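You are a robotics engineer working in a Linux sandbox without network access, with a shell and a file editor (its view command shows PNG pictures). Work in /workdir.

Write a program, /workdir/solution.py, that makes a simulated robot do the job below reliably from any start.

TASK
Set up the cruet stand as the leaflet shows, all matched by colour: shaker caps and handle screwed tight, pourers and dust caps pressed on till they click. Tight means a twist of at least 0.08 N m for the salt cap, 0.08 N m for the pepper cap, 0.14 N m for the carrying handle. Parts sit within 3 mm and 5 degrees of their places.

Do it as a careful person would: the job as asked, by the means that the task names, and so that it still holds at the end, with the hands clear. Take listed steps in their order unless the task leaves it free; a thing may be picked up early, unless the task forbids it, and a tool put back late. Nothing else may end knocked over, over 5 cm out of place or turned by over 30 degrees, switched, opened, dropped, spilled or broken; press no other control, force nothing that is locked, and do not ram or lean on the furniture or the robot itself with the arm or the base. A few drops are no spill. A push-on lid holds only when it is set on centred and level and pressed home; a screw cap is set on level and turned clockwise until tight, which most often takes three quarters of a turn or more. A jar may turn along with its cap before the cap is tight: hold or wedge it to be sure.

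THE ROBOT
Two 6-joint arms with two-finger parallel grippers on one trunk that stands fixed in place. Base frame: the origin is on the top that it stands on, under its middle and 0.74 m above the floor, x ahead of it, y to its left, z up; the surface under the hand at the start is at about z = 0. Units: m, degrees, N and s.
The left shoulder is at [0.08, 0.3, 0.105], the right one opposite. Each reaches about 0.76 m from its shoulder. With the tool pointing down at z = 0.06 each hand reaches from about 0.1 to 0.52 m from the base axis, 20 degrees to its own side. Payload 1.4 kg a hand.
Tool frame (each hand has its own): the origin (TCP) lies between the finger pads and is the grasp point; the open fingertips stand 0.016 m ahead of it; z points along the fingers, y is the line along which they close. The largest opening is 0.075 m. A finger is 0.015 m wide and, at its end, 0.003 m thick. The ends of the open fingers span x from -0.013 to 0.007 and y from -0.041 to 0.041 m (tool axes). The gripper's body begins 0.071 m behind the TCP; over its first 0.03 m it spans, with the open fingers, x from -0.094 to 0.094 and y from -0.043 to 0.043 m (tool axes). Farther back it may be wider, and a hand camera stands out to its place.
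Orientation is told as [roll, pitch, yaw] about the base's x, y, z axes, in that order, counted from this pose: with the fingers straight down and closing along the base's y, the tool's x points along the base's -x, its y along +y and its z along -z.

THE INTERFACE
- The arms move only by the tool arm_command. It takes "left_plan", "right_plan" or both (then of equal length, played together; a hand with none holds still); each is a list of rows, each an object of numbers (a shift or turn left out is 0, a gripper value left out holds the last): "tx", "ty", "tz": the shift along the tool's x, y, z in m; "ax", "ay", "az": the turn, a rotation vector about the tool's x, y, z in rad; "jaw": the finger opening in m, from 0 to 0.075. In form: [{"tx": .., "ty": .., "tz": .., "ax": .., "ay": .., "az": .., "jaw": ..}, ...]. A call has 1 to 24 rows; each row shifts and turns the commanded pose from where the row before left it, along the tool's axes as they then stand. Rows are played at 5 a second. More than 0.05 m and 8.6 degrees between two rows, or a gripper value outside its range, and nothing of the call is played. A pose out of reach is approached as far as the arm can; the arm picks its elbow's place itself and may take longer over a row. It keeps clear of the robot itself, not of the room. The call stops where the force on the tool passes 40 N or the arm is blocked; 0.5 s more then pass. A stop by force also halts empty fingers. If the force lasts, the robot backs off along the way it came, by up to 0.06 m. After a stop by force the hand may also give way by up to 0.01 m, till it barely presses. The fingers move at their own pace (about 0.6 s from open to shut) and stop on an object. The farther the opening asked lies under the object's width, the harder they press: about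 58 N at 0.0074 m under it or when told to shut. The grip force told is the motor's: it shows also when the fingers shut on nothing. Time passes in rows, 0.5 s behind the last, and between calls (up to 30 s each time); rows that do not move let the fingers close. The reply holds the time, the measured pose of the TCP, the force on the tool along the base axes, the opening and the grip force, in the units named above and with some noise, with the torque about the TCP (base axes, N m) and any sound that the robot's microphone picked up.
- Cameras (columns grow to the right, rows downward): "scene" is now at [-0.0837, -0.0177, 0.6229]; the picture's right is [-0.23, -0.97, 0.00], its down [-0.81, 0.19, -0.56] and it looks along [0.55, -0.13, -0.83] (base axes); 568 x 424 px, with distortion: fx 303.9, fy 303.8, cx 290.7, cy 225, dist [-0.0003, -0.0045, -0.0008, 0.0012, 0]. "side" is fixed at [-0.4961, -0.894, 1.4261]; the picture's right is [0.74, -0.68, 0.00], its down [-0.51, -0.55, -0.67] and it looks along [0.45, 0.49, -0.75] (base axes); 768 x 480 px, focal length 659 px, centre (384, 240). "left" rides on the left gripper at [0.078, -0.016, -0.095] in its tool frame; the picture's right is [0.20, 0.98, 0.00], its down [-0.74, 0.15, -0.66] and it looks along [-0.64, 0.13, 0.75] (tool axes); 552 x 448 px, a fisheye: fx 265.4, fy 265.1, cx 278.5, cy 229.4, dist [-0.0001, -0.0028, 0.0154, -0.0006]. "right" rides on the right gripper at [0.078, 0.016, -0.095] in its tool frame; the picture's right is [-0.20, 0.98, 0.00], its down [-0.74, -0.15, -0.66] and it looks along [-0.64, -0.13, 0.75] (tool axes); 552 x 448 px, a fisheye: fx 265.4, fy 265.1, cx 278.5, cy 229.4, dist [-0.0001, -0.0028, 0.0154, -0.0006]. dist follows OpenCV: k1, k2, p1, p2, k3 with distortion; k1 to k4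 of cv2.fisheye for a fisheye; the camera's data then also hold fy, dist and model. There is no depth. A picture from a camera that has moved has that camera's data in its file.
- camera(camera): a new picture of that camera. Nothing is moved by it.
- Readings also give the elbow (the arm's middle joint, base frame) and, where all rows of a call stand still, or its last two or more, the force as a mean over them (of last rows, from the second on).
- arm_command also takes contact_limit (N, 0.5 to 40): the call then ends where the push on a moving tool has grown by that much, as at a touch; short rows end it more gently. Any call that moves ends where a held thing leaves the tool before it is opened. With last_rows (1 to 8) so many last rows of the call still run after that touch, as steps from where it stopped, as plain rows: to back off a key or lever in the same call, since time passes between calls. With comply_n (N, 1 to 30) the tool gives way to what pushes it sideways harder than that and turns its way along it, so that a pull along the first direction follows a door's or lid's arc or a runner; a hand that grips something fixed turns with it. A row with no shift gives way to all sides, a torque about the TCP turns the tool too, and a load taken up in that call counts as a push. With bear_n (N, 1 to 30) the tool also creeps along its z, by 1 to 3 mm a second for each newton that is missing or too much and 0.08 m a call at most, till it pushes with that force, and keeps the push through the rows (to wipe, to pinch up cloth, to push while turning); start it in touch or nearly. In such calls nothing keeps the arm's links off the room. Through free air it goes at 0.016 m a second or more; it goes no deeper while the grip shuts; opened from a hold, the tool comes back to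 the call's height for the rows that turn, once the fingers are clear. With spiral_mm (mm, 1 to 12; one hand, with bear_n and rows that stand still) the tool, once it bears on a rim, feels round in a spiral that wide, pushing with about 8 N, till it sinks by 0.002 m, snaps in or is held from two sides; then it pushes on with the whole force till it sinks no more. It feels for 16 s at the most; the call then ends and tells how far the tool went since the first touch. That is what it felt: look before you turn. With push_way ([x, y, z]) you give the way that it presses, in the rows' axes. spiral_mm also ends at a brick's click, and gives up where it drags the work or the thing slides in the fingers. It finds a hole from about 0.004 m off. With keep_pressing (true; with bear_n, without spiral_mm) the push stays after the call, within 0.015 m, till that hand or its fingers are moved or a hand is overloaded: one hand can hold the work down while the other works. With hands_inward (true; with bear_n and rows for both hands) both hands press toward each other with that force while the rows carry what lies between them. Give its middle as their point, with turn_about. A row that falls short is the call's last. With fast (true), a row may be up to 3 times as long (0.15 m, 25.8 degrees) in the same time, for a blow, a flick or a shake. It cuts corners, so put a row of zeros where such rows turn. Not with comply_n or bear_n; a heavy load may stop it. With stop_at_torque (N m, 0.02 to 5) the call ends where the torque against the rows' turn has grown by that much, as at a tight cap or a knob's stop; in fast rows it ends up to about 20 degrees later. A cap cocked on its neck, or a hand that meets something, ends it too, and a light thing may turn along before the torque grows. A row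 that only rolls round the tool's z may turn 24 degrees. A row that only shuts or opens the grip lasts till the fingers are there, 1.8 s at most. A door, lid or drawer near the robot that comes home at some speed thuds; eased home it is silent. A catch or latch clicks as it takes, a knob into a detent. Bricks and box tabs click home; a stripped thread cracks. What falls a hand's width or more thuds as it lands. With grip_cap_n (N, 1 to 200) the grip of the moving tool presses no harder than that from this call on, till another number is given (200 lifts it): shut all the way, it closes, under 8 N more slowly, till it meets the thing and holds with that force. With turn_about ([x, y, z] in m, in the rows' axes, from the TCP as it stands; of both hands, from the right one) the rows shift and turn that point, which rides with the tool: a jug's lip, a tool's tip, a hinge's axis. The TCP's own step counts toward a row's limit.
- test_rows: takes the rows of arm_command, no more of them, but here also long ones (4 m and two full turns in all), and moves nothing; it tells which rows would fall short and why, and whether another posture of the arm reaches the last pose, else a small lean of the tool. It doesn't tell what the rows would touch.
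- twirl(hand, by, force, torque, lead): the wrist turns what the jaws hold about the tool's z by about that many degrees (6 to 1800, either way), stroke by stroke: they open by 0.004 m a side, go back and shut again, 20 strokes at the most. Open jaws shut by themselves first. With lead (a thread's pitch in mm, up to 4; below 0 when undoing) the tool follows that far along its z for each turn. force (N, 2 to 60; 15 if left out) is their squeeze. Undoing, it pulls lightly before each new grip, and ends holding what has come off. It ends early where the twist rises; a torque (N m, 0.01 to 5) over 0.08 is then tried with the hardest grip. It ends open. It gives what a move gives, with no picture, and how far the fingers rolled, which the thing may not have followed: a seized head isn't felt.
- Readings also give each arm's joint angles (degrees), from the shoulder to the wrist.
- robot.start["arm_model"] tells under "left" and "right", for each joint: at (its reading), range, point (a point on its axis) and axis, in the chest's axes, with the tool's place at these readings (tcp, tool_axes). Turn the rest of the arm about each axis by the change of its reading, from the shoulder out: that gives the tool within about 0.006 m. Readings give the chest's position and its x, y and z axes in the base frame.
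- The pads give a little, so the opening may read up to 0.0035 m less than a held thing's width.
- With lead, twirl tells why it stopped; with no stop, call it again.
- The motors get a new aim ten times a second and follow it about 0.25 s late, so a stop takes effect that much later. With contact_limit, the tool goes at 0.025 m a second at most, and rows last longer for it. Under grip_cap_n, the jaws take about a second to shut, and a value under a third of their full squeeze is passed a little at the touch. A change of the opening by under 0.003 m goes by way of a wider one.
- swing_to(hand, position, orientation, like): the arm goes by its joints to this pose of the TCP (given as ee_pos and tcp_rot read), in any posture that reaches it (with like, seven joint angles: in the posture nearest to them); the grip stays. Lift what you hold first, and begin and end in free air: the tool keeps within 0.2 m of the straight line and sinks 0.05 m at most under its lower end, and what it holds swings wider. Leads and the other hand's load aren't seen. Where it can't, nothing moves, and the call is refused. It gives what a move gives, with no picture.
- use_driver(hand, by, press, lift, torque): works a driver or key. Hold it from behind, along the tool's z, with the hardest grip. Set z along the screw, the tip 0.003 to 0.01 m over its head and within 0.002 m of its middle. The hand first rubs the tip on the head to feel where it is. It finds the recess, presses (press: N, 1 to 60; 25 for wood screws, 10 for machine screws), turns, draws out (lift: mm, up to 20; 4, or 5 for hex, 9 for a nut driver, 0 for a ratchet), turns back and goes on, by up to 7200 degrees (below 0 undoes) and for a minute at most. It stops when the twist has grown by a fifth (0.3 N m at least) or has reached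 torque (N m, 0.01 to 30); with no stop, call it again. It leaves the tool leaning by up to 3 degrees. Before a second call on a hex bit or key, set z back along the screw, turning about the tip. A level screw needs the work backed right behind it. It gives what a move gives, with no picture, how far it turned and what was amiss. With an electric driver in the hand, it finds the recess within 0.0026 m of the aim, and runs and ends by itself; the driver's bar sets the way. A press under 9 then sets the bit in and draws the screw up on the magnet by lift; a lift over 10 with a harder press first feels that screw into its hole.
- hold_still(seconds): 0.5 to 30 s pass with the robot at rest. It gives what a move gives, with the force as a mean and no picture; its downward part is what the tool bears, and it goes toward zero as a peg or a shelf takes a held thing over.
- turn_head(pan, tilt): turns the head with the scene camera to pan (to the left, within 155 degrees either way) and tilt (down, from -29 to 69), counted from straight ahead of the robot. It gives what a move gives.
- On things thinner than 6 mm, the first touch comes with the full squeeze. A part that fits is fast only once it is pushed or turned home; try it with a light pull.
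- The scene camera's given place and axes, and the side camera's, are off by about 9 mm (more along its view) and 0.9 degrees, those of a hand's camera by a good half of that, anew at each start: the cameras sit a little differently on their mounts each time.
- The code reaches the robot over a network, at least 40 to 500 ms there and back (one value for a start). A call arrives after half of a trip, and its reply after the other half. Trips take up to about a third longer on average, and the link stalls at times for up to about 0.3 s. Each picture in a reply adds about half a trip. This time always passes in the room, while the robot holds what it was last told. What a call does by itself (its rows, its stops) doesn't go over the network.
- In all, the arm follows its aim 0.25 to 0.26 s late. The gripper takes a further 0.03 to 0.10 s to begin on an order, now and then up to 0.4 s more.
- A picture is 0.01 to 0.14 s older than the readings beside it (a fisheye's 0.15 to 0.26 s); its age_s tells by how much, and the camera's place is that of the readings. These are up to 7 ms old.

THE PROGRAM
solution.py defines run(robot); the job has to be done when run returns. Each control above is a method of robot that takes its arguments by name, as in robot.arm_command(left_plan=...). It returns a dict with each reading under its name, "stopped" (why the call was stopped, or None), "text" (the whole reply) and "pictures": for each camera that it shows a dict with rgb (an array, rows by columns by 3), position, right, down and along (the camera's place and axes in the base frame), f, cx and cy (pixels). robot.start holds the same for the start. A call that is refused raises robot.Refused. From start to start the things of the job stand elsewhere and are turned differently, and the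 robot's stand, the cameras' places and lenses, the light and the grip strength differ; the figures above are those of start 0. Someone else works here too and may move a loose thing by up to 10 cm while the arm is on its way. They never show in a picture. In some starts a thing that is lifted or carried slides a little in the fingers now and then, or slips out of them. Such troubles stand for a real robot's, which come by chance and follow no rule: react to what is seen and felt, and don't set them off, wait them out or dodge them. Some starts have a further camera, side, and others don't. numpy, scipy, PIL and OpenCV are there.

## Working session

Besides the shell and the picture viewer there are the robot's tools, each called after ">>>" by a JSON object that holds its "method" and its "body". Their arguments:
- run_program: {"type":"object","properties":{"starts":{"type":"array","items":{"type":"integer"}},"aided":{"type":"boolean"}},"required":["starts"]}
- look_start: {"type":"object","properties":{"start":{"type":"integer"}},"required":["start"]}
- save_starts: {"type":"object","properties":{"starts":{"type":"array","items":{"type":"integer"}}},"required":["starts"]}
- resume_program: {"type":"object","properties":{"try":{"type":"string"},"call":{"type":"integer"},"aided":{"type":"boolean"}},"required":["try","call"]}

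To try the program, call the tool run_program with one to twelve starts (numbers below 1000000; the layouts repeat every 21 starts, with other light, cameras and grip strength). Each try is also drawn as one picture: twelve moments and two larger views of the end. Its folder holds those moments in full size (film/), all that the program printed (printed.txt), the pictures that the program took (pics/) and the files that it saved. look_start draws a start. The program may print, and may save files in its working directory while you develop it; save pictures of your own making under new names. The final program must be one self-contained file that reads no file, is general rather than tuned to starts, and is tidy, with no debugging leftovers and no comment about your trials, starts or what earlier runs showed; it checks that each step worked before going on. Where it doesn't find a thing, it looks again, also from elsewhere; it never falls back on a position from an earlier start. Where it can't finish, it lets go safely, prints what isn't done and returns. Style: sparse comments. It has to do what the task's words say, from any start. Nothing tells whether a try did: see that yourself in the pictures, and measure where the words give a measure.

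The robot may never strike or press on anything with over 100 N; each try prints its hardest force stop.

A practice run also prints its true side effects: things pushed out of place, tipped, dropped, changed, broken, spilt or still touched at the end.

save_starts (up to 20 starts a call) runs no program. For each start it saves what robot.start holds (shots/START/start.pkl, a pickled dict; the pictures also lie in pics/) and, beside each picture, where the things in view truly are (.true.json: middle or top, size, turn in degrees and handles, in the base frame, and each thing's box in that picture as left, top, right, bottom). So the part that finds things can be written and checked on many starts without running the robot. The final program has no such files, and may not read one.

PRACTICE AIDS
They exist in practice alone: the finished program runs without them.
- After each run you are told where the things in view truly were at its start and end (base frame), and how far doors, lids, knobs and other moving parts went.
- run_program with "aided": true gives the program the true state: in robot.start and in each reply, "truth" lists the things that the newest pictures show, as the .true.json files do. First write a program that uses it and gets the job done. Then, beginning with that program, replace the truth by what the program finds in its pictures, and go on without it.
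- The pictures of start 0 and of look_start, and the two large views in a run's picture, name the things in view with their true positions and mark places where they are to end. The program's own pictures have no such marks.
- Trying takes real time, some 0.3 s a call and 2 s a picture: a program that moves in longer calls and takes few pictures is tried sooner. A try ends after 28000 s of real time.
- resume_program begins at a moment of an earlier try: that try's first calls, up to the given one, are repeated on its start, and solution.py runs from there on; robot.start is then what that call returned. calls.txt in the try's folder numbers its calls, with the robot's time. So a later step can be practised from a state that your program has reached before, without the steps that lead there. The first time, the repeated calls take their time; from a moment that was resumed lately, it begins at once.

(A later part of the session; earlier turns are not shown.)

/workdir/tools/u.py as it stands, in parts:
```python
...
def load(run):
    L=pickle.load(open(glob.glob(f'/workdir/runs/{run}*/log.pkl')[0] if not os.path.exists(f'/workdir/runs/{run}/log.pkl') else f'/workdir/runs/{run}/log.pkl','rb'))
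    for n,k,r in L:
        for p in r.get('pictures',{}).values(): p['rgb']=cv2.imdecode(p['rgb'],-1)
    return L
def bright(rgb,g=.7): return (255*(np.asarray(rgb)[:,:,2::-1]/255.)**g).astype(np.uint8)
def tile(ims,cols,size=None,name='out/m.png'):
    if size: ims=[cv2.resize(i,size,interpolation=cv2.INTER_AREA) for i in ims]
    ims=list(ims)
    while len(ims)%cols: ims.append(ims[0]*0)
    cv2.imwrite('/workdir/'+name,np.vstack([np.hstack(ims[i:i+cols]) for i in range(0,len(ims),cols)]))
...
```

```bash
cd /workdir/src; cat job.py
```

```text
# ---- The job

IN_HAND = np.r_[0.001, 0.0002, 0.001, np.radians([0.3, 2, 0.3])]
HOVER = 0.010


class Job:
    def __init__(self, robot):
        self.bench = bench = Bench(robot)
        self.belief = belief = bench.belief
        self.base = base = Body(belief, base_shape(), 'base')
        base.colour = WHITE
        steps = [[] for _ in range(5)]
        for side, spice, tint, liquid, hue in ((1, 'salt', BLUE, 'oil', GREEN), (-1, 'pepper', DARK, 'vinegar', RED)):
            shaker, cap = [Thing(belief, f'{spice} {kind}', kind, tint) for kind in ('shaker', 'cap')]
            cruet, pourer, dust_cap = [Thing(belief, f'{liquid} {kind}', kind, hue) for kind in ('cruet', 'pourer', 'dust cap')]
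            steps[0].append(Seat(shaker, base, (-40, 58 * side, 10), 18))
            steps[1].append(Seat(cap, shaker, (0, 0, 57.3), 12.7, rest=8, pitch=3))
            steps[2].append(Seat(cruet, base, (36, 58 * side, 10), 18))
            steps[3].append(Seat(pourer, cruet, (0, 0, 104), 14, snaps=True))
            steps[4].append(Seat(dust_cap, pourer, (0, 0, 41), 13, snaps=True))
        handle = Thing(belief, 'carrying handle', 'handle', METAL)
        self.seats = sum(steps, []) + [Seat(handle, base, (0, 0, 28), 12, rest=4.5, pitch=1)]
        bench.things = [base] + [seat.thing for seat in self.seats]
        self.finder = Finder(bench, base, self.seats)
        self.origin, self.clicks = None, 0

    def prepare(self):
        bench = self.bench
        for arm, view in zip(bench.arms, bench.views_from(*bench.arms)):
            view.shapes = []
            self.belief.align([view], arm.fingers, [])
        self.clear_hands()

    def clear_hands(self):
        for arm in self.bench.arms:
            if not self.bench.parked(arm):
                self.bench.rise(arm)
        for arm in self.bench.arms:
            self.bench.park(arm)

    def complete(self, seat):
        self.clicks = self.bench.clicks
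        for attempt in range(7):
            try:
                if attempt:
                    self.recover()
                trace('==', seat.thing.name)
                if not seat.entered():
                    self.insert(self.fetch(seat), seat)
                (self.screw if seat.pitch else self.press)(seat)
                seat.done = True
                trace('DONE', seat=seat)
                return
            except Trouble as trouble:
                print(f'{seat.thing.name}: {trouble}')
                trace('TROUBLE', str(trouble))

    def recover(self):
        self.empty_hands()
        self.clear_hands()
        self.finder.update()

    def empty_hands(self):
        for arm in self.bench.arms:
            if arm.load and arm.width > 0.002:
                try:
                    self.put_down(arm, self.origin)
                except Trouble as trouble:
                    print(trouble)
            if arm.load:
                arm.load.local = arm.load = None
            if arm.grip:
                self.release(arm)

    def sees(self, thing, *cameras, guesses=()):
        sightings = self.bench.look(*cameras, thing=thing, guesses=guesses)
        trace('      sees', thing.name, [(round(s.support, 2), round(s.filled, 2), round(s.share, 2)) for s in sightings if s.body is thing], level=2)
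        return any(plausible(s) for s in sightings if s.body is thing)

    def expect(self, thing, *cameras, guesses=()):
        if not self.sees(thing, *cameras, guesses=guesses):
            raise Trouble(f'the {thing.name} is not seen where it should be')

    # Grasping

    def reach_for(self, arm, thing, grip, goal, tolerance):
        """Bring the open fingers round the thing; goal() is the tool's pose by the latest estimate."""
        bench, shift = self.bench, np.zeros(3)
        bench.open_to(arm, grip.opening(SPARE))
        bench.travel(arm, arm.solve(backed(goal(), STANDOFF)))
        arm.grip = grip
        self.expect(thing, arm)
        for attempt in range(6):
            T = pose(shift) @ goal()
            arm.follow([arm.line(backed(T, 0.015)), arm.line(T, backed(T, 0.015))], 0.3)
            self.expect(thing, arm)
            miss = (inv(arm.pose()) @ goal())[:3, 3]
            trace('reach miss', miss * 1000)
            if np.all(np.abs(miss) < vec(*tolerance) / 1000 * (1 + attempt / 8)):
                return
            shift += 0.6 * arm.pose()[:3, :3] @ miss
        raise Trouble(f'the fingers do not come to rest round the {thing.name}')

    def close_on(self, arm, thing, squeeze):
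        arm.set_jaw(0, squeeze)
        trace('width', arm.width * 1000, arm.grip.width * 1000)
        if not -0.0045 < arm.width - arm.grip.width < 0.003:
            raise Trouble(f'the {thing.name} is not well between the fingers')

    def attach(self, arm, thing):
        """Take it that the closing fingers have centred the thing and squared it up."""
        grip, L = arm.grip, inv(arm.pose()) @ thing.pose()
        contact = apply(L, (grip.height + 0.005) * UP) * (1, 0, 1)
        axis = unit(L[:3, 2] * (1, 0, 1))
        R = expm(np.cross(L[:3, 2], axis)) @ L[:3, :3]
        if grip.period:
            R = R @ rotz(wrap(np.degrees(np.arctan2(-R[1, 0], R[1, 1])), grip.period))
        thing.put(arm.pose() @ pose(contact - (grip.height + 0.005) * axis, R), np.r_[0.0015, 0.0006, 0.0015, np.radians([1, 2, 1])], arm)
        arm.load = thing

    def pick(self, arm, thing, grip, hold):
        bench = self.bench
        trace('pick', arm.side, grip.lean, grip.height * 1000)
        thing.tried.append((arm, grip))
        bench.park(bench.other(arm))
        above = [q for q in bench.exits(arm, arm.solve(thing.pose() @ hold)) if arm.chain.fk(q)[2, 3] > thing.centre()[2] + 0.11]
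        above = [q for q in above if bench.clearance(arm, q[None], arm.OPEN)[0][0] > 0.02]
        if above:
            bench.open_to(arm, arm.OPEN)
            bench.travel(arm, above[0])
            self.expect(thing, arm, None)
        self.reach_for(arm, thing, grip, lambda: thing.pose() @ hold, (2.2, 3.5, 1.8) if thing.weight < 0.5 else (3, 4, 3))
        self.close_on(arm, thing, thing.squeeze)
        self.origin = thing.pose()
        self.attach(arm, thing)
        arm.glide(raised(arm.pose(), 0.03))
        self.check_hold(arm)

    def check_hold(self, arm, *others):
        thing = arm.load
        thing.loosen(IN_HAND)
        down = unit(-arm.pose()[2, :3] * (1, 0, 1))
        guesses = [(arm.pose() @ pose(slide * down) @ thing.local, 4 * IN_HAND, arm) for slide in (0.005, 0.015, 0.025)]
        before = thing.local
        self.expect(thing, arm, *others, guesses=guesses)
        trace('   hold changed', 1000 * (apply(thing.local, thing.shape.middle) - apply(before, thing.shape.middle)), gap(before, thing.local)[1], level=1)

    def detach(self, arm, T, sigma, host):
        arm.load.put(T, sigma, host)
        arm.load = None

    def release(self, arm):
        arm.relax()
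        arm.set_jaw(max(arm.grip.opening(0.014), arm.width))
        arm.grip = None
        arm.pass_through([backed(arm.pose(), STANDOFF * k / 5) for k in range(1, 6)], 0.5)

    def put_down(self, arm, T):
        bench, thing = self.bench, arm.load
        T = T @ best_spin(bench, arm, T, 0.03)
        bench.travel(arm, arm.solve(raised(T, 0.03) @ inv(thing.local)))
        self.check_hold(arm)
        arm.glide(raised(T, -0.002) @ inv(thing.local), 0.12, push=1, at=apply(thing.local, thing.shape.middle))
        self.detach(arm, bench.resting(thing.shape, T[:3, :3], thing.centre()), spread(3, 0.5, 1, 5), bench.board)
        self.release(arm)
        self.expect(thing, arm, None)

    def fetch(self, seat):
        bench, thing, lift = self.bench, seat.thing, seat.depth + 0.02
        for _ in range(5):
            if thing.local is None or seat.host.local is None:
                raise Trouble(f'the {thing.name} or its seat has not been found')
            plan = plan_grasp(bench, thing, thing.grips, seat.pose(), lift)
            arm, grip, hold, *place = plan or plan_regrasp(bench, thing, seat.pose(), lift)
            self.pick(arm, thing, grip, hold)
            if not place:
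                return arm
            self.put_down(arm, place[0])
        raise Trouble(f'the {thing.name} cannot be turned upright')

    # Fitting

    def watch(self, arm, points, unlike=()):
        """The cameras besides the arm's own that show the points; the other hand is brought to look from the side."""
        other, through = self.bench.other(arm), [b for b in self.bench.things if b.local is not None and b.shape.distance(apply(inv(b.pose()), points)).min() < 0.003]
        return [other] if self.bench.peer(other, points, 0.15, 22, through=through, unlike=[arm.camera.pose()[:3, 3], *unlike]) else [None]

    def jostled(self, body):
        while body is not self.bench.board:
            body.loosen(spread(1, 0.05, 0.02, 0.7) if body is self.base else spread(0.3, 0.1, 0.1, 1.5))
            body = body.carrier

    def insert(self, arm, seat):
        bench, thing, eyes = self.bench, seat.thing, []
        spin = best_spin(bench, arm, seat.pose(), seat.depth + 0.02)

        def posture(height, shift=(0, 0)):
            return arm.solve(seat.pose() @ pose((*shift, height)) @ spin @ inv(thing.local))

        bench.travel(arm, posture(seat.depth + 0.03))
        self.check_hold(arm)
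        self.expect(seat.host, arm, None)
        for attempt in range(9):
            if attempt % 3 == 0:
                arm.follow([np.array([arm.posture(), posture(seat.depth + 0.02)])], 0.2)
                mouth = apply(seat.pose(), (seat.depth + 0.01) * UP)
                cameras = self.watch(arm, around(mouth, 0.8 * thing.shape.blocks[0][1][0], 0.013), eyes)
                eyes = [bench.other(arm).camera.pose()[:3, 3]]
                self.check_hold(arm, *cameras)
            shift = bench.random.normal(0, 0.0006, 2) * (attempt > 1)
            for again in range(5):
                arm.settle(arm.lifted(posture(seat.depth, shift), HOVER), thing.local[:3, 3])
                self.check_hold(arm, *cameras)
                entry = arm.chain.fk(arm.lifted(arm.posture(), seat.depth - seat.height())) @ thing.local
                miss = inv(seat.pose() @ pose((*shift, 0))) @ entry
                trace('entry miss', miss[:2, 3] * 1000, 'tilt %.1f yaw %.1f' % (tilt_of(miss), yaw_of(miss @ inv(spin))), 'h %.1f' % (1000 * (seat.height() - seat.depth)), seat=seat)
                if norm(miss[:2, 3]) < 0.0009 + 0.0002 * again:
                    break
            arm.follow([np.array([arm.posture(), arm.lifted(arm.posture(), seat.depth - 0.008 - seat.height())])], 0.06)
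            trace('in 8', seat=seat)
            arm.follow([np.array([arm.posture(), posture(seat.rest - 0.001)])], 0.06, push=1.5, at=thing.local[:3, 3])
            self.jostled(seat.host)
            self.check_hold(arm, *cameras)
            trace('down', seat=seat)
            if seat.entered():
                return self.leave(arm, seat, cameras)
            arm.glide(raised(arm.pose(), seat.depth + 0.02 - min(seat.height(), seat.depth)), 0.15)
        raise Trouble(f'the {thing.name} does not go in')

    def leave(self, arm, seat, cameras):
        thing, held = seat.thing, seat.thing.pose()
        if seat.snaps:
            self.push(arm, seat, (5, 9))
        self.detach(arm, seat.level(seat.rest), spread(0.5, 1, 0.4, 2), seat.host)
        if seat.pitch:
            self.turn(arm, seat, 60, 30)
        self.release(arm)
        self.jostled(seat.host)
        self.expect(thing, arm, *cameras, guesses=[(held, spread(1.5, 3, 2, 3), seat.host)])
        trace('released', seat=seat)
        if not seat.entered():
            raise Trouble(f'the {thing.name} has not stayed on its seat')

    def push(self, arm, seat, forces):
        for force in forces:
            if seat.snaps and self.bench.clicks > self.clicks:
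                break
            reply = arm.glide(raised(arm.pose(), -0.002), push=force, at=apply(inv(arm.pose()), seat.pose()[:3, 3]))
            trace('push', force, vec(*reply[arm.side + '_wrist_force']), seat=seat)
            if reply['stopped']:
                break

    def press(self, seat):
        bench, thing = self.bench, seat.thing
        for most in (12, 18, 24, None):
            if seat.height() < 0.0025 and tilt_of(seat.miss()) < 4 and (bench.clicks > self.clicks or not seat.snaps):
                return
            plan = most and plan_grasp(bench, thing, SEATED_GRIPS.get(thing.kind, thing.grips))
            if not plan:
                raise Trouble(f'the {thing.name} does not go home')
            arm, grip, hold = plan
            thing.tried.append((arm, grip))
            bench.park(bench.other(arm))
            self.reach_for(arm, thing, grip, lambda: thing.pose() @ hold, (2.5, 3.5, 2))
            self.close_on(arm, thing, 45)
            self.push(arm, seat, np.linspace(3, most if seat.snaps else most / 3, 4))
            self.release(arm)
            self.jostled(thing)
            self.expect(thing, arm, guesses=[(seat.level(0), spread(0.5, 1, 0.4, 2), seat.host)])

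    def turn(self, arm, seat, angle, step):
        """Turn the gripped part clockwise in steps. True once the wrist is held back in two steps running."""
        bench, thing, frame = self.bench, seat.thing, seat.level()
        angles = np.arange(0, angle + 1, 5.0)
        path, margins = arm.chain.ik(frame @ pose(np.outer(-seat.pitch * angles / 360, UP), rotz(-angles)) @ inv(frame) @ arm.pose())
        room = bench.clearance(arm, path, arm.grip.opening(0.014), spare=[thing])[0]
        last = np.argmin(np.r_[(margins > 1.5) & (room > min(room[0], 0.004) - 0.003), False]) - 1
        at, held, turned = 0, 0, 0
        while at < last and held < 2:
            goal = min(at + (1 if held else step // 5), last)
            reply = arm.follow([path[at:goal + 1]], 0.8, push=3, at=apply(inv(arm.pose()), frame[:3, 3]))
            lag = -np.degrees(logm(arm.chain.fk(path[goal])[:3, :3] @ arm.pose()[:3, :3].T))[2]
            at, held, turned = goal, (held + 1) * (lag > 1.6), angles[goal]
            trace('turn', turned, 'lag', lag, 'M', reply[arm.side + '_torque'][2], 'w', arm.width * 1000, seat=seat)
            if reply['stopped']:
                break
        sunk = min(seat.pitch * turned / 360, seat.height())
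        thing.put(seat.level(seat.height() - sunk) @ rotation(-turned), spread(0.3, 1, 0.3, 4), seat.host)
        self.jostled(seat.host)
        return held > 1

    def stroke(self, seat, grips, squeeze, step):
        arm, grip, hold, angle = plan_stroke(self.bench, seat, grips)
        trace('stroke', arm.side, grip.lean, grip.height * 1000, angle)
        if self.bench.other(arm) not in self.watchers:
            self.bench.park(self.bench.other(arm))
        self.reach_for(arm, seat.thing, grip, lambda: seat.pose() @ pose(seat.height() * UP) @ hold, (3.5, 5, 3))
        self.close_on(arm, seat.thing, squeeze)
        tight = self.turn(arm, seat, angle, step)
        self.release(arm)
        return arm, tight

    def screw(self, seat):
        thing, self.watchers = seat.thing, []
        if thing.kind == 'handle':
            return self.screw_handle(seat)
        for count in range(12):
            arm, tight = self.stroke(seat, SEATED_GRIPS['cap'], 24 + 4 * max(count - 6, 0), 30)
            thing.loosen(spread(0, 2 * tight, 0, 0))
            self.expect(thing, arm)
            trace('stroke done', tight, seat=seat)
            if tight and seat.height() < 0.0025:
                return
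        raise Trouble(f'the {thing.name} does not get tight')

    def screw_handle(self, seat):
        """Spin the handle by its rod for as long as the ring follows, then tighten it by the ring."""
        thing, stalled = seat.thing, False
        for count in range(40):
            before = yaw_of(seat.miss())
            arm, tight = self.stroke(seat, RING_GRIPS, 16, 5) if stalled else self.stroke(seat, SEATED_GRIPS['handle'], 35, 60)
            if not self.watchers:
                self.watchers = self.watch(arm, around(apply(thing.pose(), 0.176 * UP), 0.012, 0.02))
            stroke = (before - yaw_of(seat.miss())) % 360
            guesses = [(seat.level() @ rotation(back), spread(0.3, 1, 0.3, 8), seat.host) for back in np.arange(stroke, 8, -20)]
            self.expect(thing, arm, *self.watchers, guesses=guesses)
            followed = wrap(before - yaw_of(seat.miss()) - stroke / 2, 180) + stroke / 2
            trace('stroke done', tight, 'by', stroke, 'followed', followed, seat=seat)
            if stalled and tight and seat.height() < 0.0025:
                return
            if stalled or followed < stroke / 2:
                stalled, self.watchers = not stalled or tight, []
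        raise Trouble(f'the {thing.name} does not get tight')
```

```bash
cd /workdir/tools; cat u.py f1.py ed.py p1.py fake.py; cat t.sh; ls ../runs | head -80; ls ../shots/0 ../shots/0/*; df -h /workdir; free -m
```

```text
"""offline helpers on the current sources"""
import sys,pickle,glob,time,os
def use(*names):
    src=''.join(open(f'/workdir/src/{n}.py').read() for n in names)
    open('/tmp/cur.py','w').write(src); exec(compile(src,'/tmp/cur.py','exec'),sys._getframe(1).f_globals)
import numpy as np,cv2
np.set_printoptions(suppress=True,linewidth=220,precision=2)
def load(run):
    L=pickle.load(open(glob.glob(f'/workdir/runs/{run}*/log.pkl')[0] if not os.path.exists(f'/workdir/runs/{run}/log.pkl') else f'/workdir/runs/{run}/log.pkl','rb'))
    for n,k,r in L:
        for p in r.get('pictures',{}).values(): p['rgb']=cv2.imdecode(p['rgb'],-1)
    return L
def bright(rgb,g=.7): return (255*(np.asarray(rgb)[:,:,2::-1]/255.)**g).astype(np.uint8)
def tile(ims,cols,size=None,name='out/m.png'):
    if size: ims=[cv2.resize(i,size,interpolation=cv2.INTER_AREA) for i in ims]
    ims=list(ims)
    while len(ims)%cols: ims.append(ims[0]*0)
    cv2.imwrite('/workdir/'+name,np.vstack([np.hstack(ims[i:i+cols]) for i in range(0,len(ims),cols)]))
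def dots(im,uv,col,scale,r=.9):
    for p in uv:
        if np.all(np.abs(p)<5000): cv2.circle(im,(int((p[0]+.5)*scale*16-8),int((p[1]+.5)*scale*16-8)),int(r*16),col,-1,cv2.LINE_AA,4)
import json
def truths(n):
    T={}
    for m in (n,n+21,n-21):
        for f in glob.glob(f'/workdir/shots/{m}/pics/*.true.json'):
            j=json.load(open(f))
            for x in (j if isinstance(j,list) else j['things']): T.setdefault(x['name'],x)
    return T
class Still:
    def __init__(s,n): s.start=pickle.load(open(f'/workdir/shots/{n}/start.pkl','rb'))
"""finder on logged survey views: f1.py [-v] RUN..."""
import os
os.environ['OPENBLAS_NUM_THREADS']='1'
from u import *
use('geo','vision','parts','belief','arm','bench','things','plan','find','job','dev')
cv2.setNumThreads(1); time.sleep=lambda s:None
V=[a[2:] for a in sys.argv if a.startswith('-v')]
def trace(*a,**k):
    if V and V[0] in ' '.join(map(str,a)): print(*[np.round(x) if isinstance(x,np.ndarray) and np.abs(x).max(initial=0)>5 else x for x in a])
def errors(job,truth):
    B,TB=job.base.pose(),true_pose(truth['cruet base'],job.base); out=[]
    for t in job.finder.things:
        tag=''.join(w[0] for w in t.name.split())+t.name[-1]
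        if t.local is None: out.append(tag+':--'); continue
        if t.name not in truth: out.append(tag+':?'); continue
        d=1000*norm(apply(inv(B),t.centre())-apply(inv(TB),truth[t.name]['centre'])); dt=tilt_of(t.pose())-truth[t.name]['tilt']
        out.append(f"{tag}{'*' if t in job.finder.sure else ':'}{d:.0f}"+(f"/t{dt:.0f}" if abs(dt)>6 else ''))
    return ' '.join(out)
if __name__=='__main__':
  for run in [a for a in sys.argv[1:] if a[0]!='-']:
    L=load(run); truth={}
    end=[i for i,x in enumerate(L) if x[0]=='turn_head'][2]
    for n,k,r in L[:end]:
        for t in r.get('truth',[]): truth[t['name']]=t
    class Rp:
        start=L[0][2]; i=0
        def camera(s,camera): return L[s.i][2] if s.i else L[1+(camera=='right')][2]
    r=Rp(); job=Job(r); b=job.bench; job.clear_hands=lambda:None; job.prepare(); t0=time.process_time(); print('==',run)
    for r.i in range(3,end):
        n,k,rep=L[r.i]
        if n=='turn_head': b.head.local=None
        if 'left_ee_pos' in rep: [a.take(rep) for a in b.arms]
        if n=='camera' and L[r.i+1][0]!='camera':
            arm={'left':b.arms[0],'right':b.arms[1]}.get(k['camera'])
            job.finder.examine(b.views_from(arm)[0],arm is not None)
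            print(r.i,k['camera'],'%.0fs'%(time.process_time()-t0),errors(job,truth) if job.base.local is not None else 'no base')
def sub(f,a,b,n=1):
    p=f'/workdir/src/{f}.py'; s=open(p).read(); assert s.count(a)>=1,(f,a); open(p,'w').write(s.replace(a,b) if n==0 else s.replace(a,b,n))
def cut(f,a,b,new):
    p=f'/workdir/src/{f}.py'; s=open(p).read(); i=s.index(a); j=s.index(b,i); open(p,'w').write(s[:i]+new+s[j:])
from u import *
use('geo','vision','parts','belief','arm','bench','things','plan','job','dev','x5')
for n in map(int,sys.argv[1:]):
    job=Job(Still(n)); b=job.bench; b.keep_high=False; from_truth(job,truths(n)); out=[]; t0=time.time()
    for a in b.arms: a.moved_to(b.rest_posture(a))
    for s in job.seats:
        t=s.thing
        for k in range(5):
            p=plan_grasp(b,t,t.grips,s.pose(),s.depth+.02)
            if p: break
            t1=time.time()
            try: arm,grip,hold,place=plan_regrasp(b,t,s.pose(),s.depth+.02)
            except Trouble: break
            out.append(f"({arm.side[0]}{grip.lean}>{place[:2,3]} t{tilt_of(place):.0f} {time.time()-t1:.0f}s)"); t.put(place,np.zeros(6),b.board)
        out.append(f"{p[0].side[0]}{p[1].lean}/{p[1].height*1000:.0f}" if p else 'NONE')
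        s.thing.put(s.pose(),np.zeros(6),s.host)
        if s.pitch:
            a,g,h,ang=plan_stroke(b,s,SEATED_GRIPS[t.kind]); out.append(f"[{a.side[0]}{g.lean}/{g.height*1000:.0f}:{ang}]")
        if t.kind=='pourer':
            p=plan_grasp(b,t,SEATED_GRIPS['pourer']); out.append(f"[{p[0].side[0]}{p[1].lean}]" if p else '[NONE]')
    r=[]
    for yaw in range(0,180,15) if os.environ.get("RING") else ():
        t.put(s.pose()@rotation(yaw),np.zeros(6),s.host)
        try: a,g,h,ang=plan_stroke(b,s,RING_GRIPS); r.append(f"{a.side[0]}{g.lean}:{ang}")
        except Trouble: r.append('NONE')
    print(n,' '.join(out),'%.1fs'%(time.time()-t0)); r and print("    ring",*r)
"""kinematic stand-in for the robot: checks that the job code runs"""
from u import *
use('geo','vision','parts','belief','arm','bench','things','plan','job','dev','x5')
time.sleep=lambda s:None
class Fake:
    class Refused(Exception): pass
    def __init__(s,n):
        s.start=pickle.load(open(f'/workdir/shots/{n}/start.pkl','rb')); s.r=dict(s.start,stopped=None,text=''); s.T={h:read_pose(s.r,h) for h in('left','right')}
    def out(s):
        for a in job.bench.arms:
            h=a.side; q=a.chain.ik(s.T[h])[0]; q0=a.chain.ik(read_pose(s.r,h))[0]
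            q=np.clip(q0,q-a.SAG-a.DRAG,q-a.SAG+a.DRAG); T=a.chain.fk(q)
            R=T[:3,:3]@DOWN; s.r[h+'_ee_pos']=T[:3,3]; s.r[h+'_tcp_rot']=np.degrees([np.arctan2(R[2,1],R[2,2]),-np.arcsin(R[2,0]),np.arctan2(R[1,0],R[0,0])])
        return dict(s.r)
    def turn_head(s,**k): return s.out()
    def swing_to(s,hand,position,orientation,like): s.T[hand]=read_pose({'_ee_pos':position,'_tcp_rot':orientation},''); return s.out()
    def arm_command(s,**k):
        for a in job.bench.arms:
            h=a.side
            for r in k.get(h+'_plan',[]):
                s.T[h]=s.T[h]@twist(vec(*[r.get(a,0) for a in('tx','ty','tz','ax','ay','az')])); s.r['time_s']+=.2
                if 'jaw' in r: s.r[h+'_width']=r['jaw'] or a.grip.width
                s.out()
        s.r['time_s']+=.8
        return s.out()
Seat.entered=lambda s: s.thing.local is not None and -.02<s.height()<s.depth-.002 and norm(s.miss()[:2,3])<.02
Job.sees=lambda s,*a,**k: True
def turn_(f):
    def g(s,arm,seat,angle,step):
        f(s,arm,seat,angle,step); return seat.height()<.0003
    return g
Job.turn=turn_(Job.turn)
def push_(f):
    def g(s,arm,seat,F):
        f(s,arm,seat,F); s.bench.clicks+=F[-1]>10
    return g
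Job.push=push_(Job.push)
for n in map(int,sys.argv[1:]):
    t0=time.time(); r=Fake(n); job=Job(r); b=job.bench
    job.clear_hands(); b.keep_high=False; from_truth(job,truths(n)); job.finder.update=lambda:None
    for seat in job.seats:
        if seat.thing.kind=='handle':
            def sees(s,thing,*a,guesses=()):
                if len(guesses)>3 and seat.height()<.0003 and s.watchers: thing.put(*guesses[0])
                return True
            Job.sees=sees
        job.complete(seat); print(seat.thing.name,seat.done,int(r.r['time_s']),end='; ')
    job.clear_hands(); print('\n',n,'%.0fs'%(time.time()-t0))
#!/bin/sh
# t.sh RUN [first-call last-call] [grep -v pattern]
awk -v a=${2:-0} -v b=${3:-99999} '{n=substr($1,2)+0; if(n>=a&&n<=b)print}' /workdir/runs/$1/trace.txt | grep -v -E "${4:-guess}" | sed -e 's/np.float64//g' -e 's/np.float32//g' -e 's/[()]//g' -e 's/  */ /g' -e 's/\[ /[/g' -e 's/ \]/]/g' -e 's/\. / /g' -e 's/\.\]/]/g' -e 's/\(\.[0-9][0-9]\)[0-9]*/\1/g' | cut -c1-170
003_start0
004_start0
005_start0
005_start1
006_start0
007_start0
007_start1
008_start0
008_start1
009_start13
009_start6
010_start0
011_start0
011_start1
012_start0
012_start1
013_start3
013_start4
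013_start6
014_start3
014_start4
014_start6
015_start0
015_start1
016_start0
017_start22
017_start23
017_start24
017_start25
017_start26
017_start27
017_start28
017_start31
017_start32
017_start34
017_start37
017_start38
../shots/0/start.pkl

../shots/0:
pics
start.pkl

../shots/0/pics:
000_left.json
000_left.png
000_left.true.json
000_right.json
000_right.png
000_right.true.json
000_scene.json
000_scene.png
000_scene.true.json
000_side.json
000_side.png
000_side.true.json
Filesystem      Size  Used Avail Use% Mounted on
/dev/vda        252G  4.9G   77G   6% /
               total        used        free      shared  buff/cache   available
Mem:            3984         357        3296          13         562        3627
Swap:              0           0           0
```

```bash
cd /workdir/tools; cat lay.py; OPENBLAS_NUM_THREADS=1 python3 lay.py | head -60; cat ov.py
```

```text
from u import *
names=['oil cruet','vinegar cruet','salt shaker','pepper shaker','oil pourer','vinegar pourer','oil dust cap','vinegar dust cap','salt cap','pepper cap','carrying handle']
print(names)
for n in range(21):
    T=truths(n); b=np.array(T['cruet base']['centre'][:2])
    s=[]
    for k in names:
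        if k not in T: s.append('?'); continue
        t=T[k]; c=np.array(t['centre']); 
        s.append('%d,%d%s%s'%(*(1000*(c[:2]-b)), '' if t['foot_top_z'][0]>.0105 and t['foot_top_z'][0]<.0135 else ' z%d'%(1000*t['foot_top_z'][0]), '' if t['tilt']==0 else ' T%d'%t['tilt']))
    print(n,(1000*b).astype(int),' | '.join(s), 'yaw',T['carrying handle']['yaw'] if 'carrying handle' in T else '')
['oil cruet', 'vinegar cruet', 'salt shaker', 'pepper shaker', 'oil pourer', 'vinegar pourer', 'oil dust cap', 'vinegar dust cap', 'salt cap', 'pepper cap', 'carrying handle']
0 [407 -38] 83,147 | 31,-163 | -45,162 | -10,-233 | 77,322 | 77,-315 | -93,246 | -82,-247 | -181,198 | -162,-214 | -162,-425 yaw -2.0
1 [407  12] 76,190 | 0,-188 | -19,228 | -63,-214 | 66,304 | 61,-314 | -114,305 | -112,-307 | -163,209 | -144,-239 | -156,-390 yaw -55.0
2 [357 -38] 62,196 | 35,-166 | -51,225 | -54,-165 | 49,340 | -13,-232 | -114,295 | -90,-321 | -180,129 | -232,-135 z0 | -174,-551 z-15 T93 yaw -180.0
3 [407 -88] 74,210 | 12,-150 | -53,228 | -56,-182 | 10,335 | 20,-285 z14 | -74,318 | -117,-271 | -134,138 | -235,-124 z0 | -201,-352 yaw -153.0
4 [357 -38] 45,143 | 42,-158 | -83,134 | -45,-258 | -17,218 | 70,-341 | -99,270 | -99,-364 | -183,171 | -212,-174 z-4 T37 | -118,-447 z0 yaw -162.0
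5 [407 -38] 68,159 | 65,-220 | -79,221 | -59,-146 | -5,323 | -11,-236 | -97,328 | -108,-285 | -225,131 z0 | -142,-204 | -251,-383 z0 yaw -130.0
6 [407 -88] 75,217 | 8,-159 | -78,168 | -60,-190 | 40,354 | 70,-229 | -127,275 | -98,-236 | -188,214 | -184,-125 | -329,-344 z-6 T92 yaw 94.0
7 [407  12] 66,225 | 68,-147 | -42,138 | -19,-174 | 60,296 | 85,-334 | -76,333 | -90,-211 | -141,219 | -127,-137 | -175,-390 yaw -31.0
8 [407 -38] 1,185 | 28,-235 | -74,216 | -77,-181 | 83,235 | -1,-373 | -99,270 | -122,-312 | -145,202 | -154,-226 | -210,-438 z0 yaw 108.0
9 [407  12] 3,218 | 13,-168 | -59,214 | -60,-190 | 71,247 | 54,-240 | -134,237 | -88,-341 | -166,137 | -183,-220 | -161,-414 yaw 13.0
10 [407  12] 15,168 | 84,-237 | -60,190 | -59,-217 | 80,257 | 6,-343 | -99,269 | -99,-270 | -122,226 | -140,-91 | -162,-389 yaw 44.0
11 [407  12] 33,160 | 7,-175 | -72,155 | -52,-248 | 77,279 | 57,-337 | -105,288 | -99,-270 | -129,196 | -235,-204 z0 | -309,-455 z-6 T92 yaw -85.0
12 [407  12] 2,158 | 26,-204 | -75,152 | -79,-150 | -15,230 | 30,-347 | -114,228 | -122,-270 | -226,188 z0 | -198,-205 | -175,-400 yaw 175.0
13 [407  12] 40,190 | 0,-171 | -45,139 | -60,-190 | 71,275 | 57,-250 | -133,214 | -99,-270 | -261,132 z0 T180 | -217,-136 z-3 T25 | -115,-405 yaw 109.0
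14 [407  12] 12,142 | 78,-214 | -60,190 | -36,-176 | 20,243 | 32,-322 | -104,254 | -77,-340 | -224,162 z0 | -165,-133 | -214,-360 z0 yaw 47.0
15 [407 -88] 72,145 | 5,-171 | -46,202 | -33,-258 | 79,278 | 0,-359 | -75,311 | -89,-295 | -127,213 | -133,-228 | -186,-427 yaw -129.0
16 [357 -38] 6,189 | 74,-145 | -84,170 | -10,-141 | 11,346 | 71,-294 | -103,318 | -99,-270 | -135,265 | -152,-120 | -144,-315 yaw 153.0
17 [407 112] 11,144 | 50,-214 | -20,213 | -27,-159 | 81,268 | 20,-285 z14 | -81,237 | -96,-300 | -129,195 | -234,-210 z0 | -244,-323 z0 yaw 174.0
18 [407  12] 55,223 | 9,-213 | -59,209 | -17,-143 | 38,349 | 71,-304 | -107,249 | -99,-270 | -177,231 | -172,-93 | -122,-391 yaw 172.0
19 [407  12] 57,178 | 83,-211 | -36,193 | -49,-144 | 34,363 | 64,-272 | -117,303 | -125,-258 | -186,193 | -180,-157 | -199,-364 yaw -1.0
20 [407  12] 7,183 | -15,-219 | -76,207 | -80,-200 | 6,246 | 85,-307 | -114,349 | -133,-235 | -181,159 | -149,-130 | -186,-412 yaw -47.0
"""ov.py RUN cols size idx[:name[:half]] ... -> overlays"""
from u import *
L=load(sys.argv[1]); cols,size=int(sys.argv[2]),int(sys.argv[3]); ims=[]
for a in sys.argv[4:]:
    a=a.split(':'); i=int(a[0])
    while L[i][0]!='camera': i-=1
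    n,k,r=L[i]; im=bright(r['pictures'][k['camera']]['rgb']); ov=r.get('overlay',[])
    c,h=np.array(im.shape[1::-1])/2,im.shape[1]/2
    if len(a)>1:
        m=[o for o in ov if a[1].replace('_',' ') in o[0]]
        if m: uv=m[0][1]; c=(uv.min(0)+uv.max(0))/2; h=float(a[2]) if len(a)>2 else max(np.ptp(uv,axis=0).max()*.7,30)
    s=size/2/h; M=np.array([[s,0,(.5-c[0]+h)*s-.5],[0,s,(.5-c[1]+h)*s-.5]]); im=cv2.warpAffine(im,M,(size,size),flags=cv2.INTER_CUBIC)
    for o in ov: dots(im,o[1]@M[:,:2].T+M[:,2],(0,255,255) if o[2]>.3 else (255,0,255),1,.8)
    if k['camera']!='scene': im=im[::-1,::-1].copy()
    cv2.putText(im,f"{i} {k['camera']}",(3,14),0,.5,(0,255,255),1); ims.append(im)
    print(i,' '.join(f"{o[0][:9]}:{o[2]:.2f}/{o[3]:.2f}" for o in ov))
tile(ims,cols)
```

```bash
cd /workdir/tools; time python3 f1.py 017_start34 017_start23 017_start25
```

```text
== 017_start34
11 scene 6s oct:1 vct:55/t90 ssr:0 psr:2 opr:1 vpr:2 scp:285/t-103 pcp:8/t155 odcp:2 vdcp:3/t180 che:522
13 left 9s oct*2 vct:54/t90 ssr*1 psr:2 opr*3 vpr:2 scp:285/t-103 pcp:8/t155 odcp:3 vdcp:3/t180 che:522
15 left 10s oct*2 vct:54/t90 ssr*1 psr:2 opr*2 vpr:2 scp:285/t-104 pcp:8/t155 odcp*2 vdcp:3/t180 che:522
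18 right 15s oct*2 vct*2 ssr*1 psr:1 opr*2 vpr*1 scp*272/t-153 pcp*8/t155 odcp*3 vdcp*2 che:523
20 right 16s oct*2 vct*1 ssr*1 psr*0 opr*2 vpr*1 scp*271/t-156 pcp*8/t155 odcp*3 vdcp*2 che:523
22 right 16s oct*2 vct*1 ssr*1 psr*0 opr*2 vpr*1 scp*271/t-156 pcp*8/t155 odcp*3 vdcp*2 che:523
25 right 16s oct*2 vct*1 ssr*1 psr*0 opr*2 vpr*1 scp*271/t-156 pcp*8/t155 odcp*3 vdcp*2 che:524
28 scene 18s oct*2 vct*1 ssr*1 psr*1 opr*1 vpr*2 scp*273/t-156 pcp*8/t155 odcp*2 vdcp*2 che:--
== 017_start23
11 scene 6s oct:15 vct:13 ssr:17 psr:16/t86 opr:17 vpr:15 scp:17/t180 pcp:17 odcp:19 vdcp:16 che:729/t-93
13 left 11s oct*13 vct:15 ssr*16 psr*16 opr*14 vpr*16 scp*275 pcp*17 odcp:17 vdcp:16 che:730/t-93
15 left 11s oct*14 vct:15 ssr*15 psr*16 opr*15 vpr*16 scp*275 pcp*16 odcp*17 vdcp:16 che:730/t-93
18 right 12s oct*15 vct*16 ssr*16 psr*16 opr*15 vpr*15 scp*276 pcp*17 odcp*17 vdcp:16 che:730/t-93
20 right 13s oct*15 vct*16 ssr*16 psr*16 opr*15 vpr*15 scp*274 pcp*16 odcp*18 vdcp:15 che:731/t-93
22 right 14s oct*15 vct*16 ssr*16 psr*16 opr*15 vpr*16 scp*273 pcp*17 odcp*18 vdcp:16 che:730/t-93
25 right 15s oct*15 vct*16 ssr*16 psr*16 opr*15 vpr*16 scp*273 pcp*17 odcp*18 vdcp:16 che:730/t-93
28 scene 16s oct*15 vct*16 ssr*16 psr*16 opr*15 vpr*16 scp*273 pcp*17 odcp*18 vdcp:17 che:731/t-93
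== 017_start25
11 scene 6s oct:1 vct:2 ssr:1 psr:2 opr:1 vpr:13/t84 scp:1 pcp:6 odcp:1 vdcp:2/t180 che:642
13 left 12s oct*2 vct*2 ssr*1 psr*3 opr*1 vpr*10/t78 scp*2 pcp:5/t-36 odcp:1 vdcp:2/t180 che:642
15 left 12s oct*2 vct*2 ssr*1 psr*3 opr*1 vpr*10/t78 scp*2 pcp:5/t-36 odcp:2 vdcp:2/t180 che:642
18 right 13s oct*1 vct*3 ssr*0 psr*2 opr*1 vpr*10/t75 scp*2 pcp:5/t-36 odcp:2 vdcp:3/t180 che:642
20 right 15s oct*1 vct*2 ssr*0 psr*2 opr*1 vpr*9/t74 scp*2 pcp*3/t-35 odcp:2 vdcp:3/t180 che:642
22 right 16s oct*1 vct*2 ssr*0 psr*2 opr*1 vpr*9/t72 scp*2 pcp*3/t-35 odcp:2 vdcp:3 che:642
25 right 16s oct*1 vct*2 ssr*0 psr*2 opr*1 vpr*9/t72 scp*2 pcp*3/t-35 odcp:2 vdcp*2 che:642
28 scene 17s oct*1 vct*2 ssr*1 psr*2 opr*1 vpr*9/t71 scp*1 pcp*2/t-35 odcp:2 vdcp*2 che:642
real	1m2.379s
user	0m55.765s
sys	0m1.507s
```

```bash
cd /workdir/tools; cat > f2.py <<'E'
"""f2.py RUN idx... : tile raw pictures"""
from u import *
ims=[]
for a in sys.argv[1:]:
    run,idx=a.split(':'); L=load(run)
    for i in idx.split(','):
        n,k,r=L[int(i)]; im=bright(r['pictures'][k['camera']]['rgb'],.8)
        if k['camera']!='scene': im=im[::-1,::-1]
        im=cv2.resize(im,(800,int(800*im.shape[0]/im.shape[1])),interpolation=cv2.INTER_CUBIC); im=np.pad(im,((0,660-len(im)),(0,0),(0,0))); ims.append(im)
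tile(ims,2)
E
python3 f2.py 017_start34:11,13 017_start23:11,20
```

```text
(no output)
```

View /workdir/out/m.png

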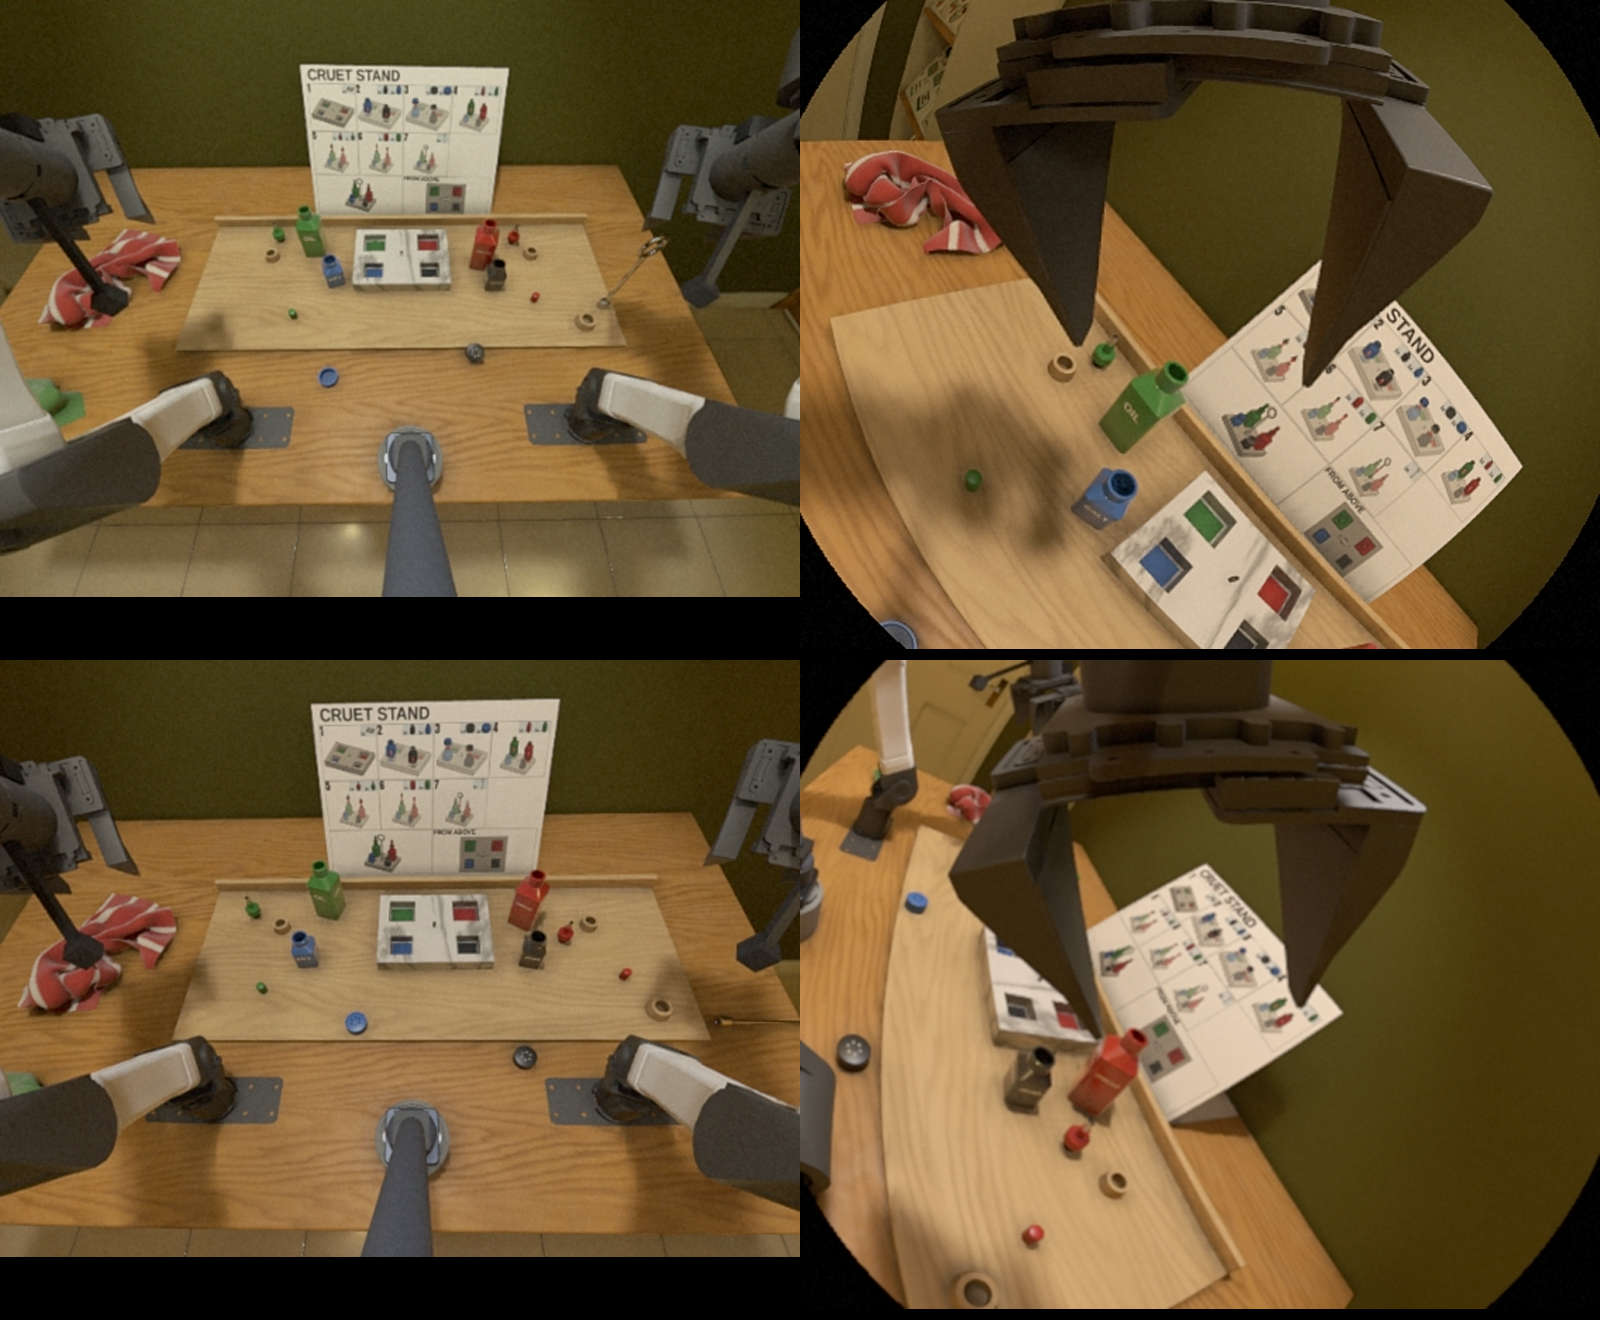

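```bash
cd /workdir/tools; python3 f1.py -vtry 017_start34 | awk '/^11 /{print; exit} {print}' | cut -c1-110; python3 - <<'E'
from u import *
L=load('017_start23')
for i,(n,k,r) in enumerate(L[:60]):
    for t in r.get('truth',[]):
        if 'base' in t['name'] or 'board' in t['name']: print(i,n,t['name'],t['centre'],t['yaw'],t['foot_top_z'])
    if i>12: break
E
```

```text
== 017_start34
      try oil cruet [442. 206.  71.] t0 0.71 [0.72]
      try oil cruet [442. 206.  71.] t0 0.71 [0.72]
      try oil cruet [480. 225.  31.] t94 0.57 [0.62]
      try oil cruet [472. 223.  36.] t88 0.47 [0.52]
      try oil cruet [ 408. -618.   23.] t90 0.13 [0.17]
      try vinegar cruet [ 445. -170.   35.] t90 0.74 [0.79]
      try vinegar cruet [ 408. -158.   71.] t0 0.72 [0.74]
      try vinegar cruet [ 408. -158.   71.] t0 0.72 [0.74]
      try vinegar cruet [ 444. -170.   35.] t90 0.73 [0.78]
      try vinegar cruet [319. 688.  21.] t93 0.54 [0.58]
      try salt shaker [357. 155.  47.] t0 0.75 [0.77]
      try salt shaker [376. 163.  28.] t94 0.75 [0.81]
      try salt shaker [  67. -238.   21.] t87 0.50 [0.57]
      try salt shaker [ 60. 233.  21.] t86 0.51 [0.58]
      try salt shaker [ 58. 219.  35.] t0 0.40 [0.4]
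      try pepper shaker [ 348. -179.   47.] t0 0.63 [0.64]
      try pepper shaker [ 352. -182.   34.] t82 0.58 [0.63]
      try pepper shaker [  67. -238.   20.] t87 0.51 [0.59]
      try pepper shaker [ 60. 233.  21.] t86 0.51 [0.58]
      try pepper shaker [ 57. 219.  35.] t0 0.37 [0.38]
      try oil pourer [ 500. -582.   10.] t95 0.27 [0.32]
      try oil pourer [472. 292.  25.] t89 0.59 [0.65]
      try oil pourer [473. 292.  39.] t0 0.62 [0.65]
      try oil pourer [408.  61.  67.] t0 0.46 [0.48]
      try oil pourer [432.  59.  53.] t92 0.48 [0.53]
      try vinegar pourer [ 462. -234.   39.] t0 0.68 [0.71]
      try vinegar pourer [ 465. -234.   23.] t92 0.68 [0.74]
      try vinegar pourer [419. -33.  52.] t92 0.52 [0.57]
      try vinegar pourer [363. 542.  16.] t88 0.39 [0.44]
      try vinegar pourer [267. 616.  11.] t94 0.43 [0.49]
      try salt cap [140. 144.   8.] t180 0.79 [0.87]
      try salt cap [141. 144.   8.] t0 0.67 [0.7]
      try salt cap [138. 143.  17.] t86 0.70 [0.77]
      try salt cap [351. -43.  58.] t80 0.83 [0.92]
      try salt cap [360. -43.  48.] t180 0.67 [0.74]
      try pepper cap [ 187. -125.   16.] t25 0.59 [0.65]
      try pepper cap [ 190. -128.    8.] t0 0.70 [0.73]
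      try pepper cap [ 190. -127.    8.] t180 0.73 [0.79]
      try pepper cap [ 183. -126.   16.] t95 0.62 [0.68]
      try pepper cap [ 484. -700.   17.] t90 0.26 [0.33]
      try oil dust cap [272. 230.  18.] t94 0.78 [0.89]
      try oil dust cap [271. 230.  19.] t86 0.74 [0.84]
      try oil dust cap [269. 228.  22.] t180 0.79 [0.92]
      try oil dust cap [269. 229.  22.] t0 0.85 [0.93]
      try oil dust cap [269. 228.  22.] t180 0.79 [0.92]
      try vinegar dust cap [ 310. -259.   22.] t180 0.81 [0.93]
      try vinegar dust cap [ 310. -258.   22.] t0 0.81 [0.9]
      try vinegar dust cap [ 313. -260.   19.] t93 0.77 [0.91]
      try vinegar dust cap [425. -58.  50.] t0 0.62 [0.68]
      try vinegar dust cap [264. 726.   6.] t92 0.58 [0.7]
      try carrying handle [-91.  80. 101.] t0 0.37 [0.38]
      try carrying handle [-21.  25. 101.] t0 0.55 [0.56]
      try carrying handle [-67.  55. 101.] t0 0.31 [0.32]
      try carrying handle [ -64. -168.  101.] t0 0.32 [0.33]
      try carrying handle [ -64. -149.  101.] t0 0.34 [0.35]
11 scene 6s oct:1 vct:55/t90 ssr:0 psr:2 opr:1 vpr:2 scp:285/t-103 pcp:8/t155 odcp:2 vdcp:3/t180 che:522
0 start cruet base [0.357, -0.038, 0.032] -90.0 [0.012, 0.052]
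0 start cruet board [0.317, -0.038, 0.019] -90.0 [0.0, 0.038]
1 camera cruet base [0.357, -0.038, 0.032] -90.0 [0.012, 0.052]
1 camera cruet board [0.317, -0.038, 0.019] -90.0 [0.0, 0.038]
2 camera cruet base [0.357, -0.038, 0.032] -90.0 [0.012, 0.052]
2 camera cruet board [0.317, -0.038, 0.019] -90.0 [0.0, 0.038]
3 swing_to cruet base [0.357, -0.038, 0.032] -90.0 [0.012, 0.052]
3 swing_to cruet board [0.317, -0.038, 0.019] -90.0 [0.0, 0.038]
4 arm_command cruet base [0.357, -0.038, 0.032] -90.0 [0.012, 0.052]
4 arm_command cruet board [0.317, -0.038, 0.019] -90.0 [0.0, 0.038]
5 swing_to cruet base [0.357, -0.038, 0.032] -90.0 [0.012, 0.052]
5 swing_to cruet board [0.317, -0.038, 0.019] -90.0 [0.0, 0.038]
6 arm_command cruet base [0.357, -0.038, 0.032] -90.0 [0.012, 0.052]
6 arm_command cruet board [0.317, -0.038, 0.019] -90.0 [0.0, 0.038]
7 arm_command cruet base [0.357, -0.038, 0.032] -90.0 [0.012, 0.052]
7 arm_command cruet board [0.317, -0.038, 0.019] -90.0 [0.0, 0.038]
8 arm_command cruet base [0.357, -0.038, 0.032] -90.0 [0.012, 0.052]
8 arm_command cruet board [0.317, -0.038, 0.019] -90.0 [0.0, 0.038]
9 turn_head cruet base [0.357, -0.038, 0.032] -90.0 [0.012, 0.052]
9 turn_head cruet board [0.317, -0.038, 0.019] -90.0 [0.0, 0.038]
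10 camera cruet base [0.357, -0.038, 0.032] -90.0 [0.012, 0.052]
10 camera cruet board [0.317, -0.038, 0.019] -90.0 [0.0, 0.038]
11 camera cruet base [0.357, -0.038, 0.032] -90.0 [0.012, 0.052]
11 camera cruet board [0.317, -0.038, 0.019] -90.0 [0.0, 0.038]
12 arm_command cruet base [0.357, -0.038, 0.032] -90.0 [0.012, 0.052]
12 arm_command cruet board [0.317, -0.038, 0.019] -90.0 [0.0, 0.038]
13 camera cruet base [0.357, -0.038, 0.032] -90.0 [0.012, 0.052]
13 camera cruet board [0.317, -0.038, 0.019] -90.0 [0.0, 0.038]Exception ignored on flushing sys.stdout:
BrokenPipeError: [Errno 32] Broken pipe
```

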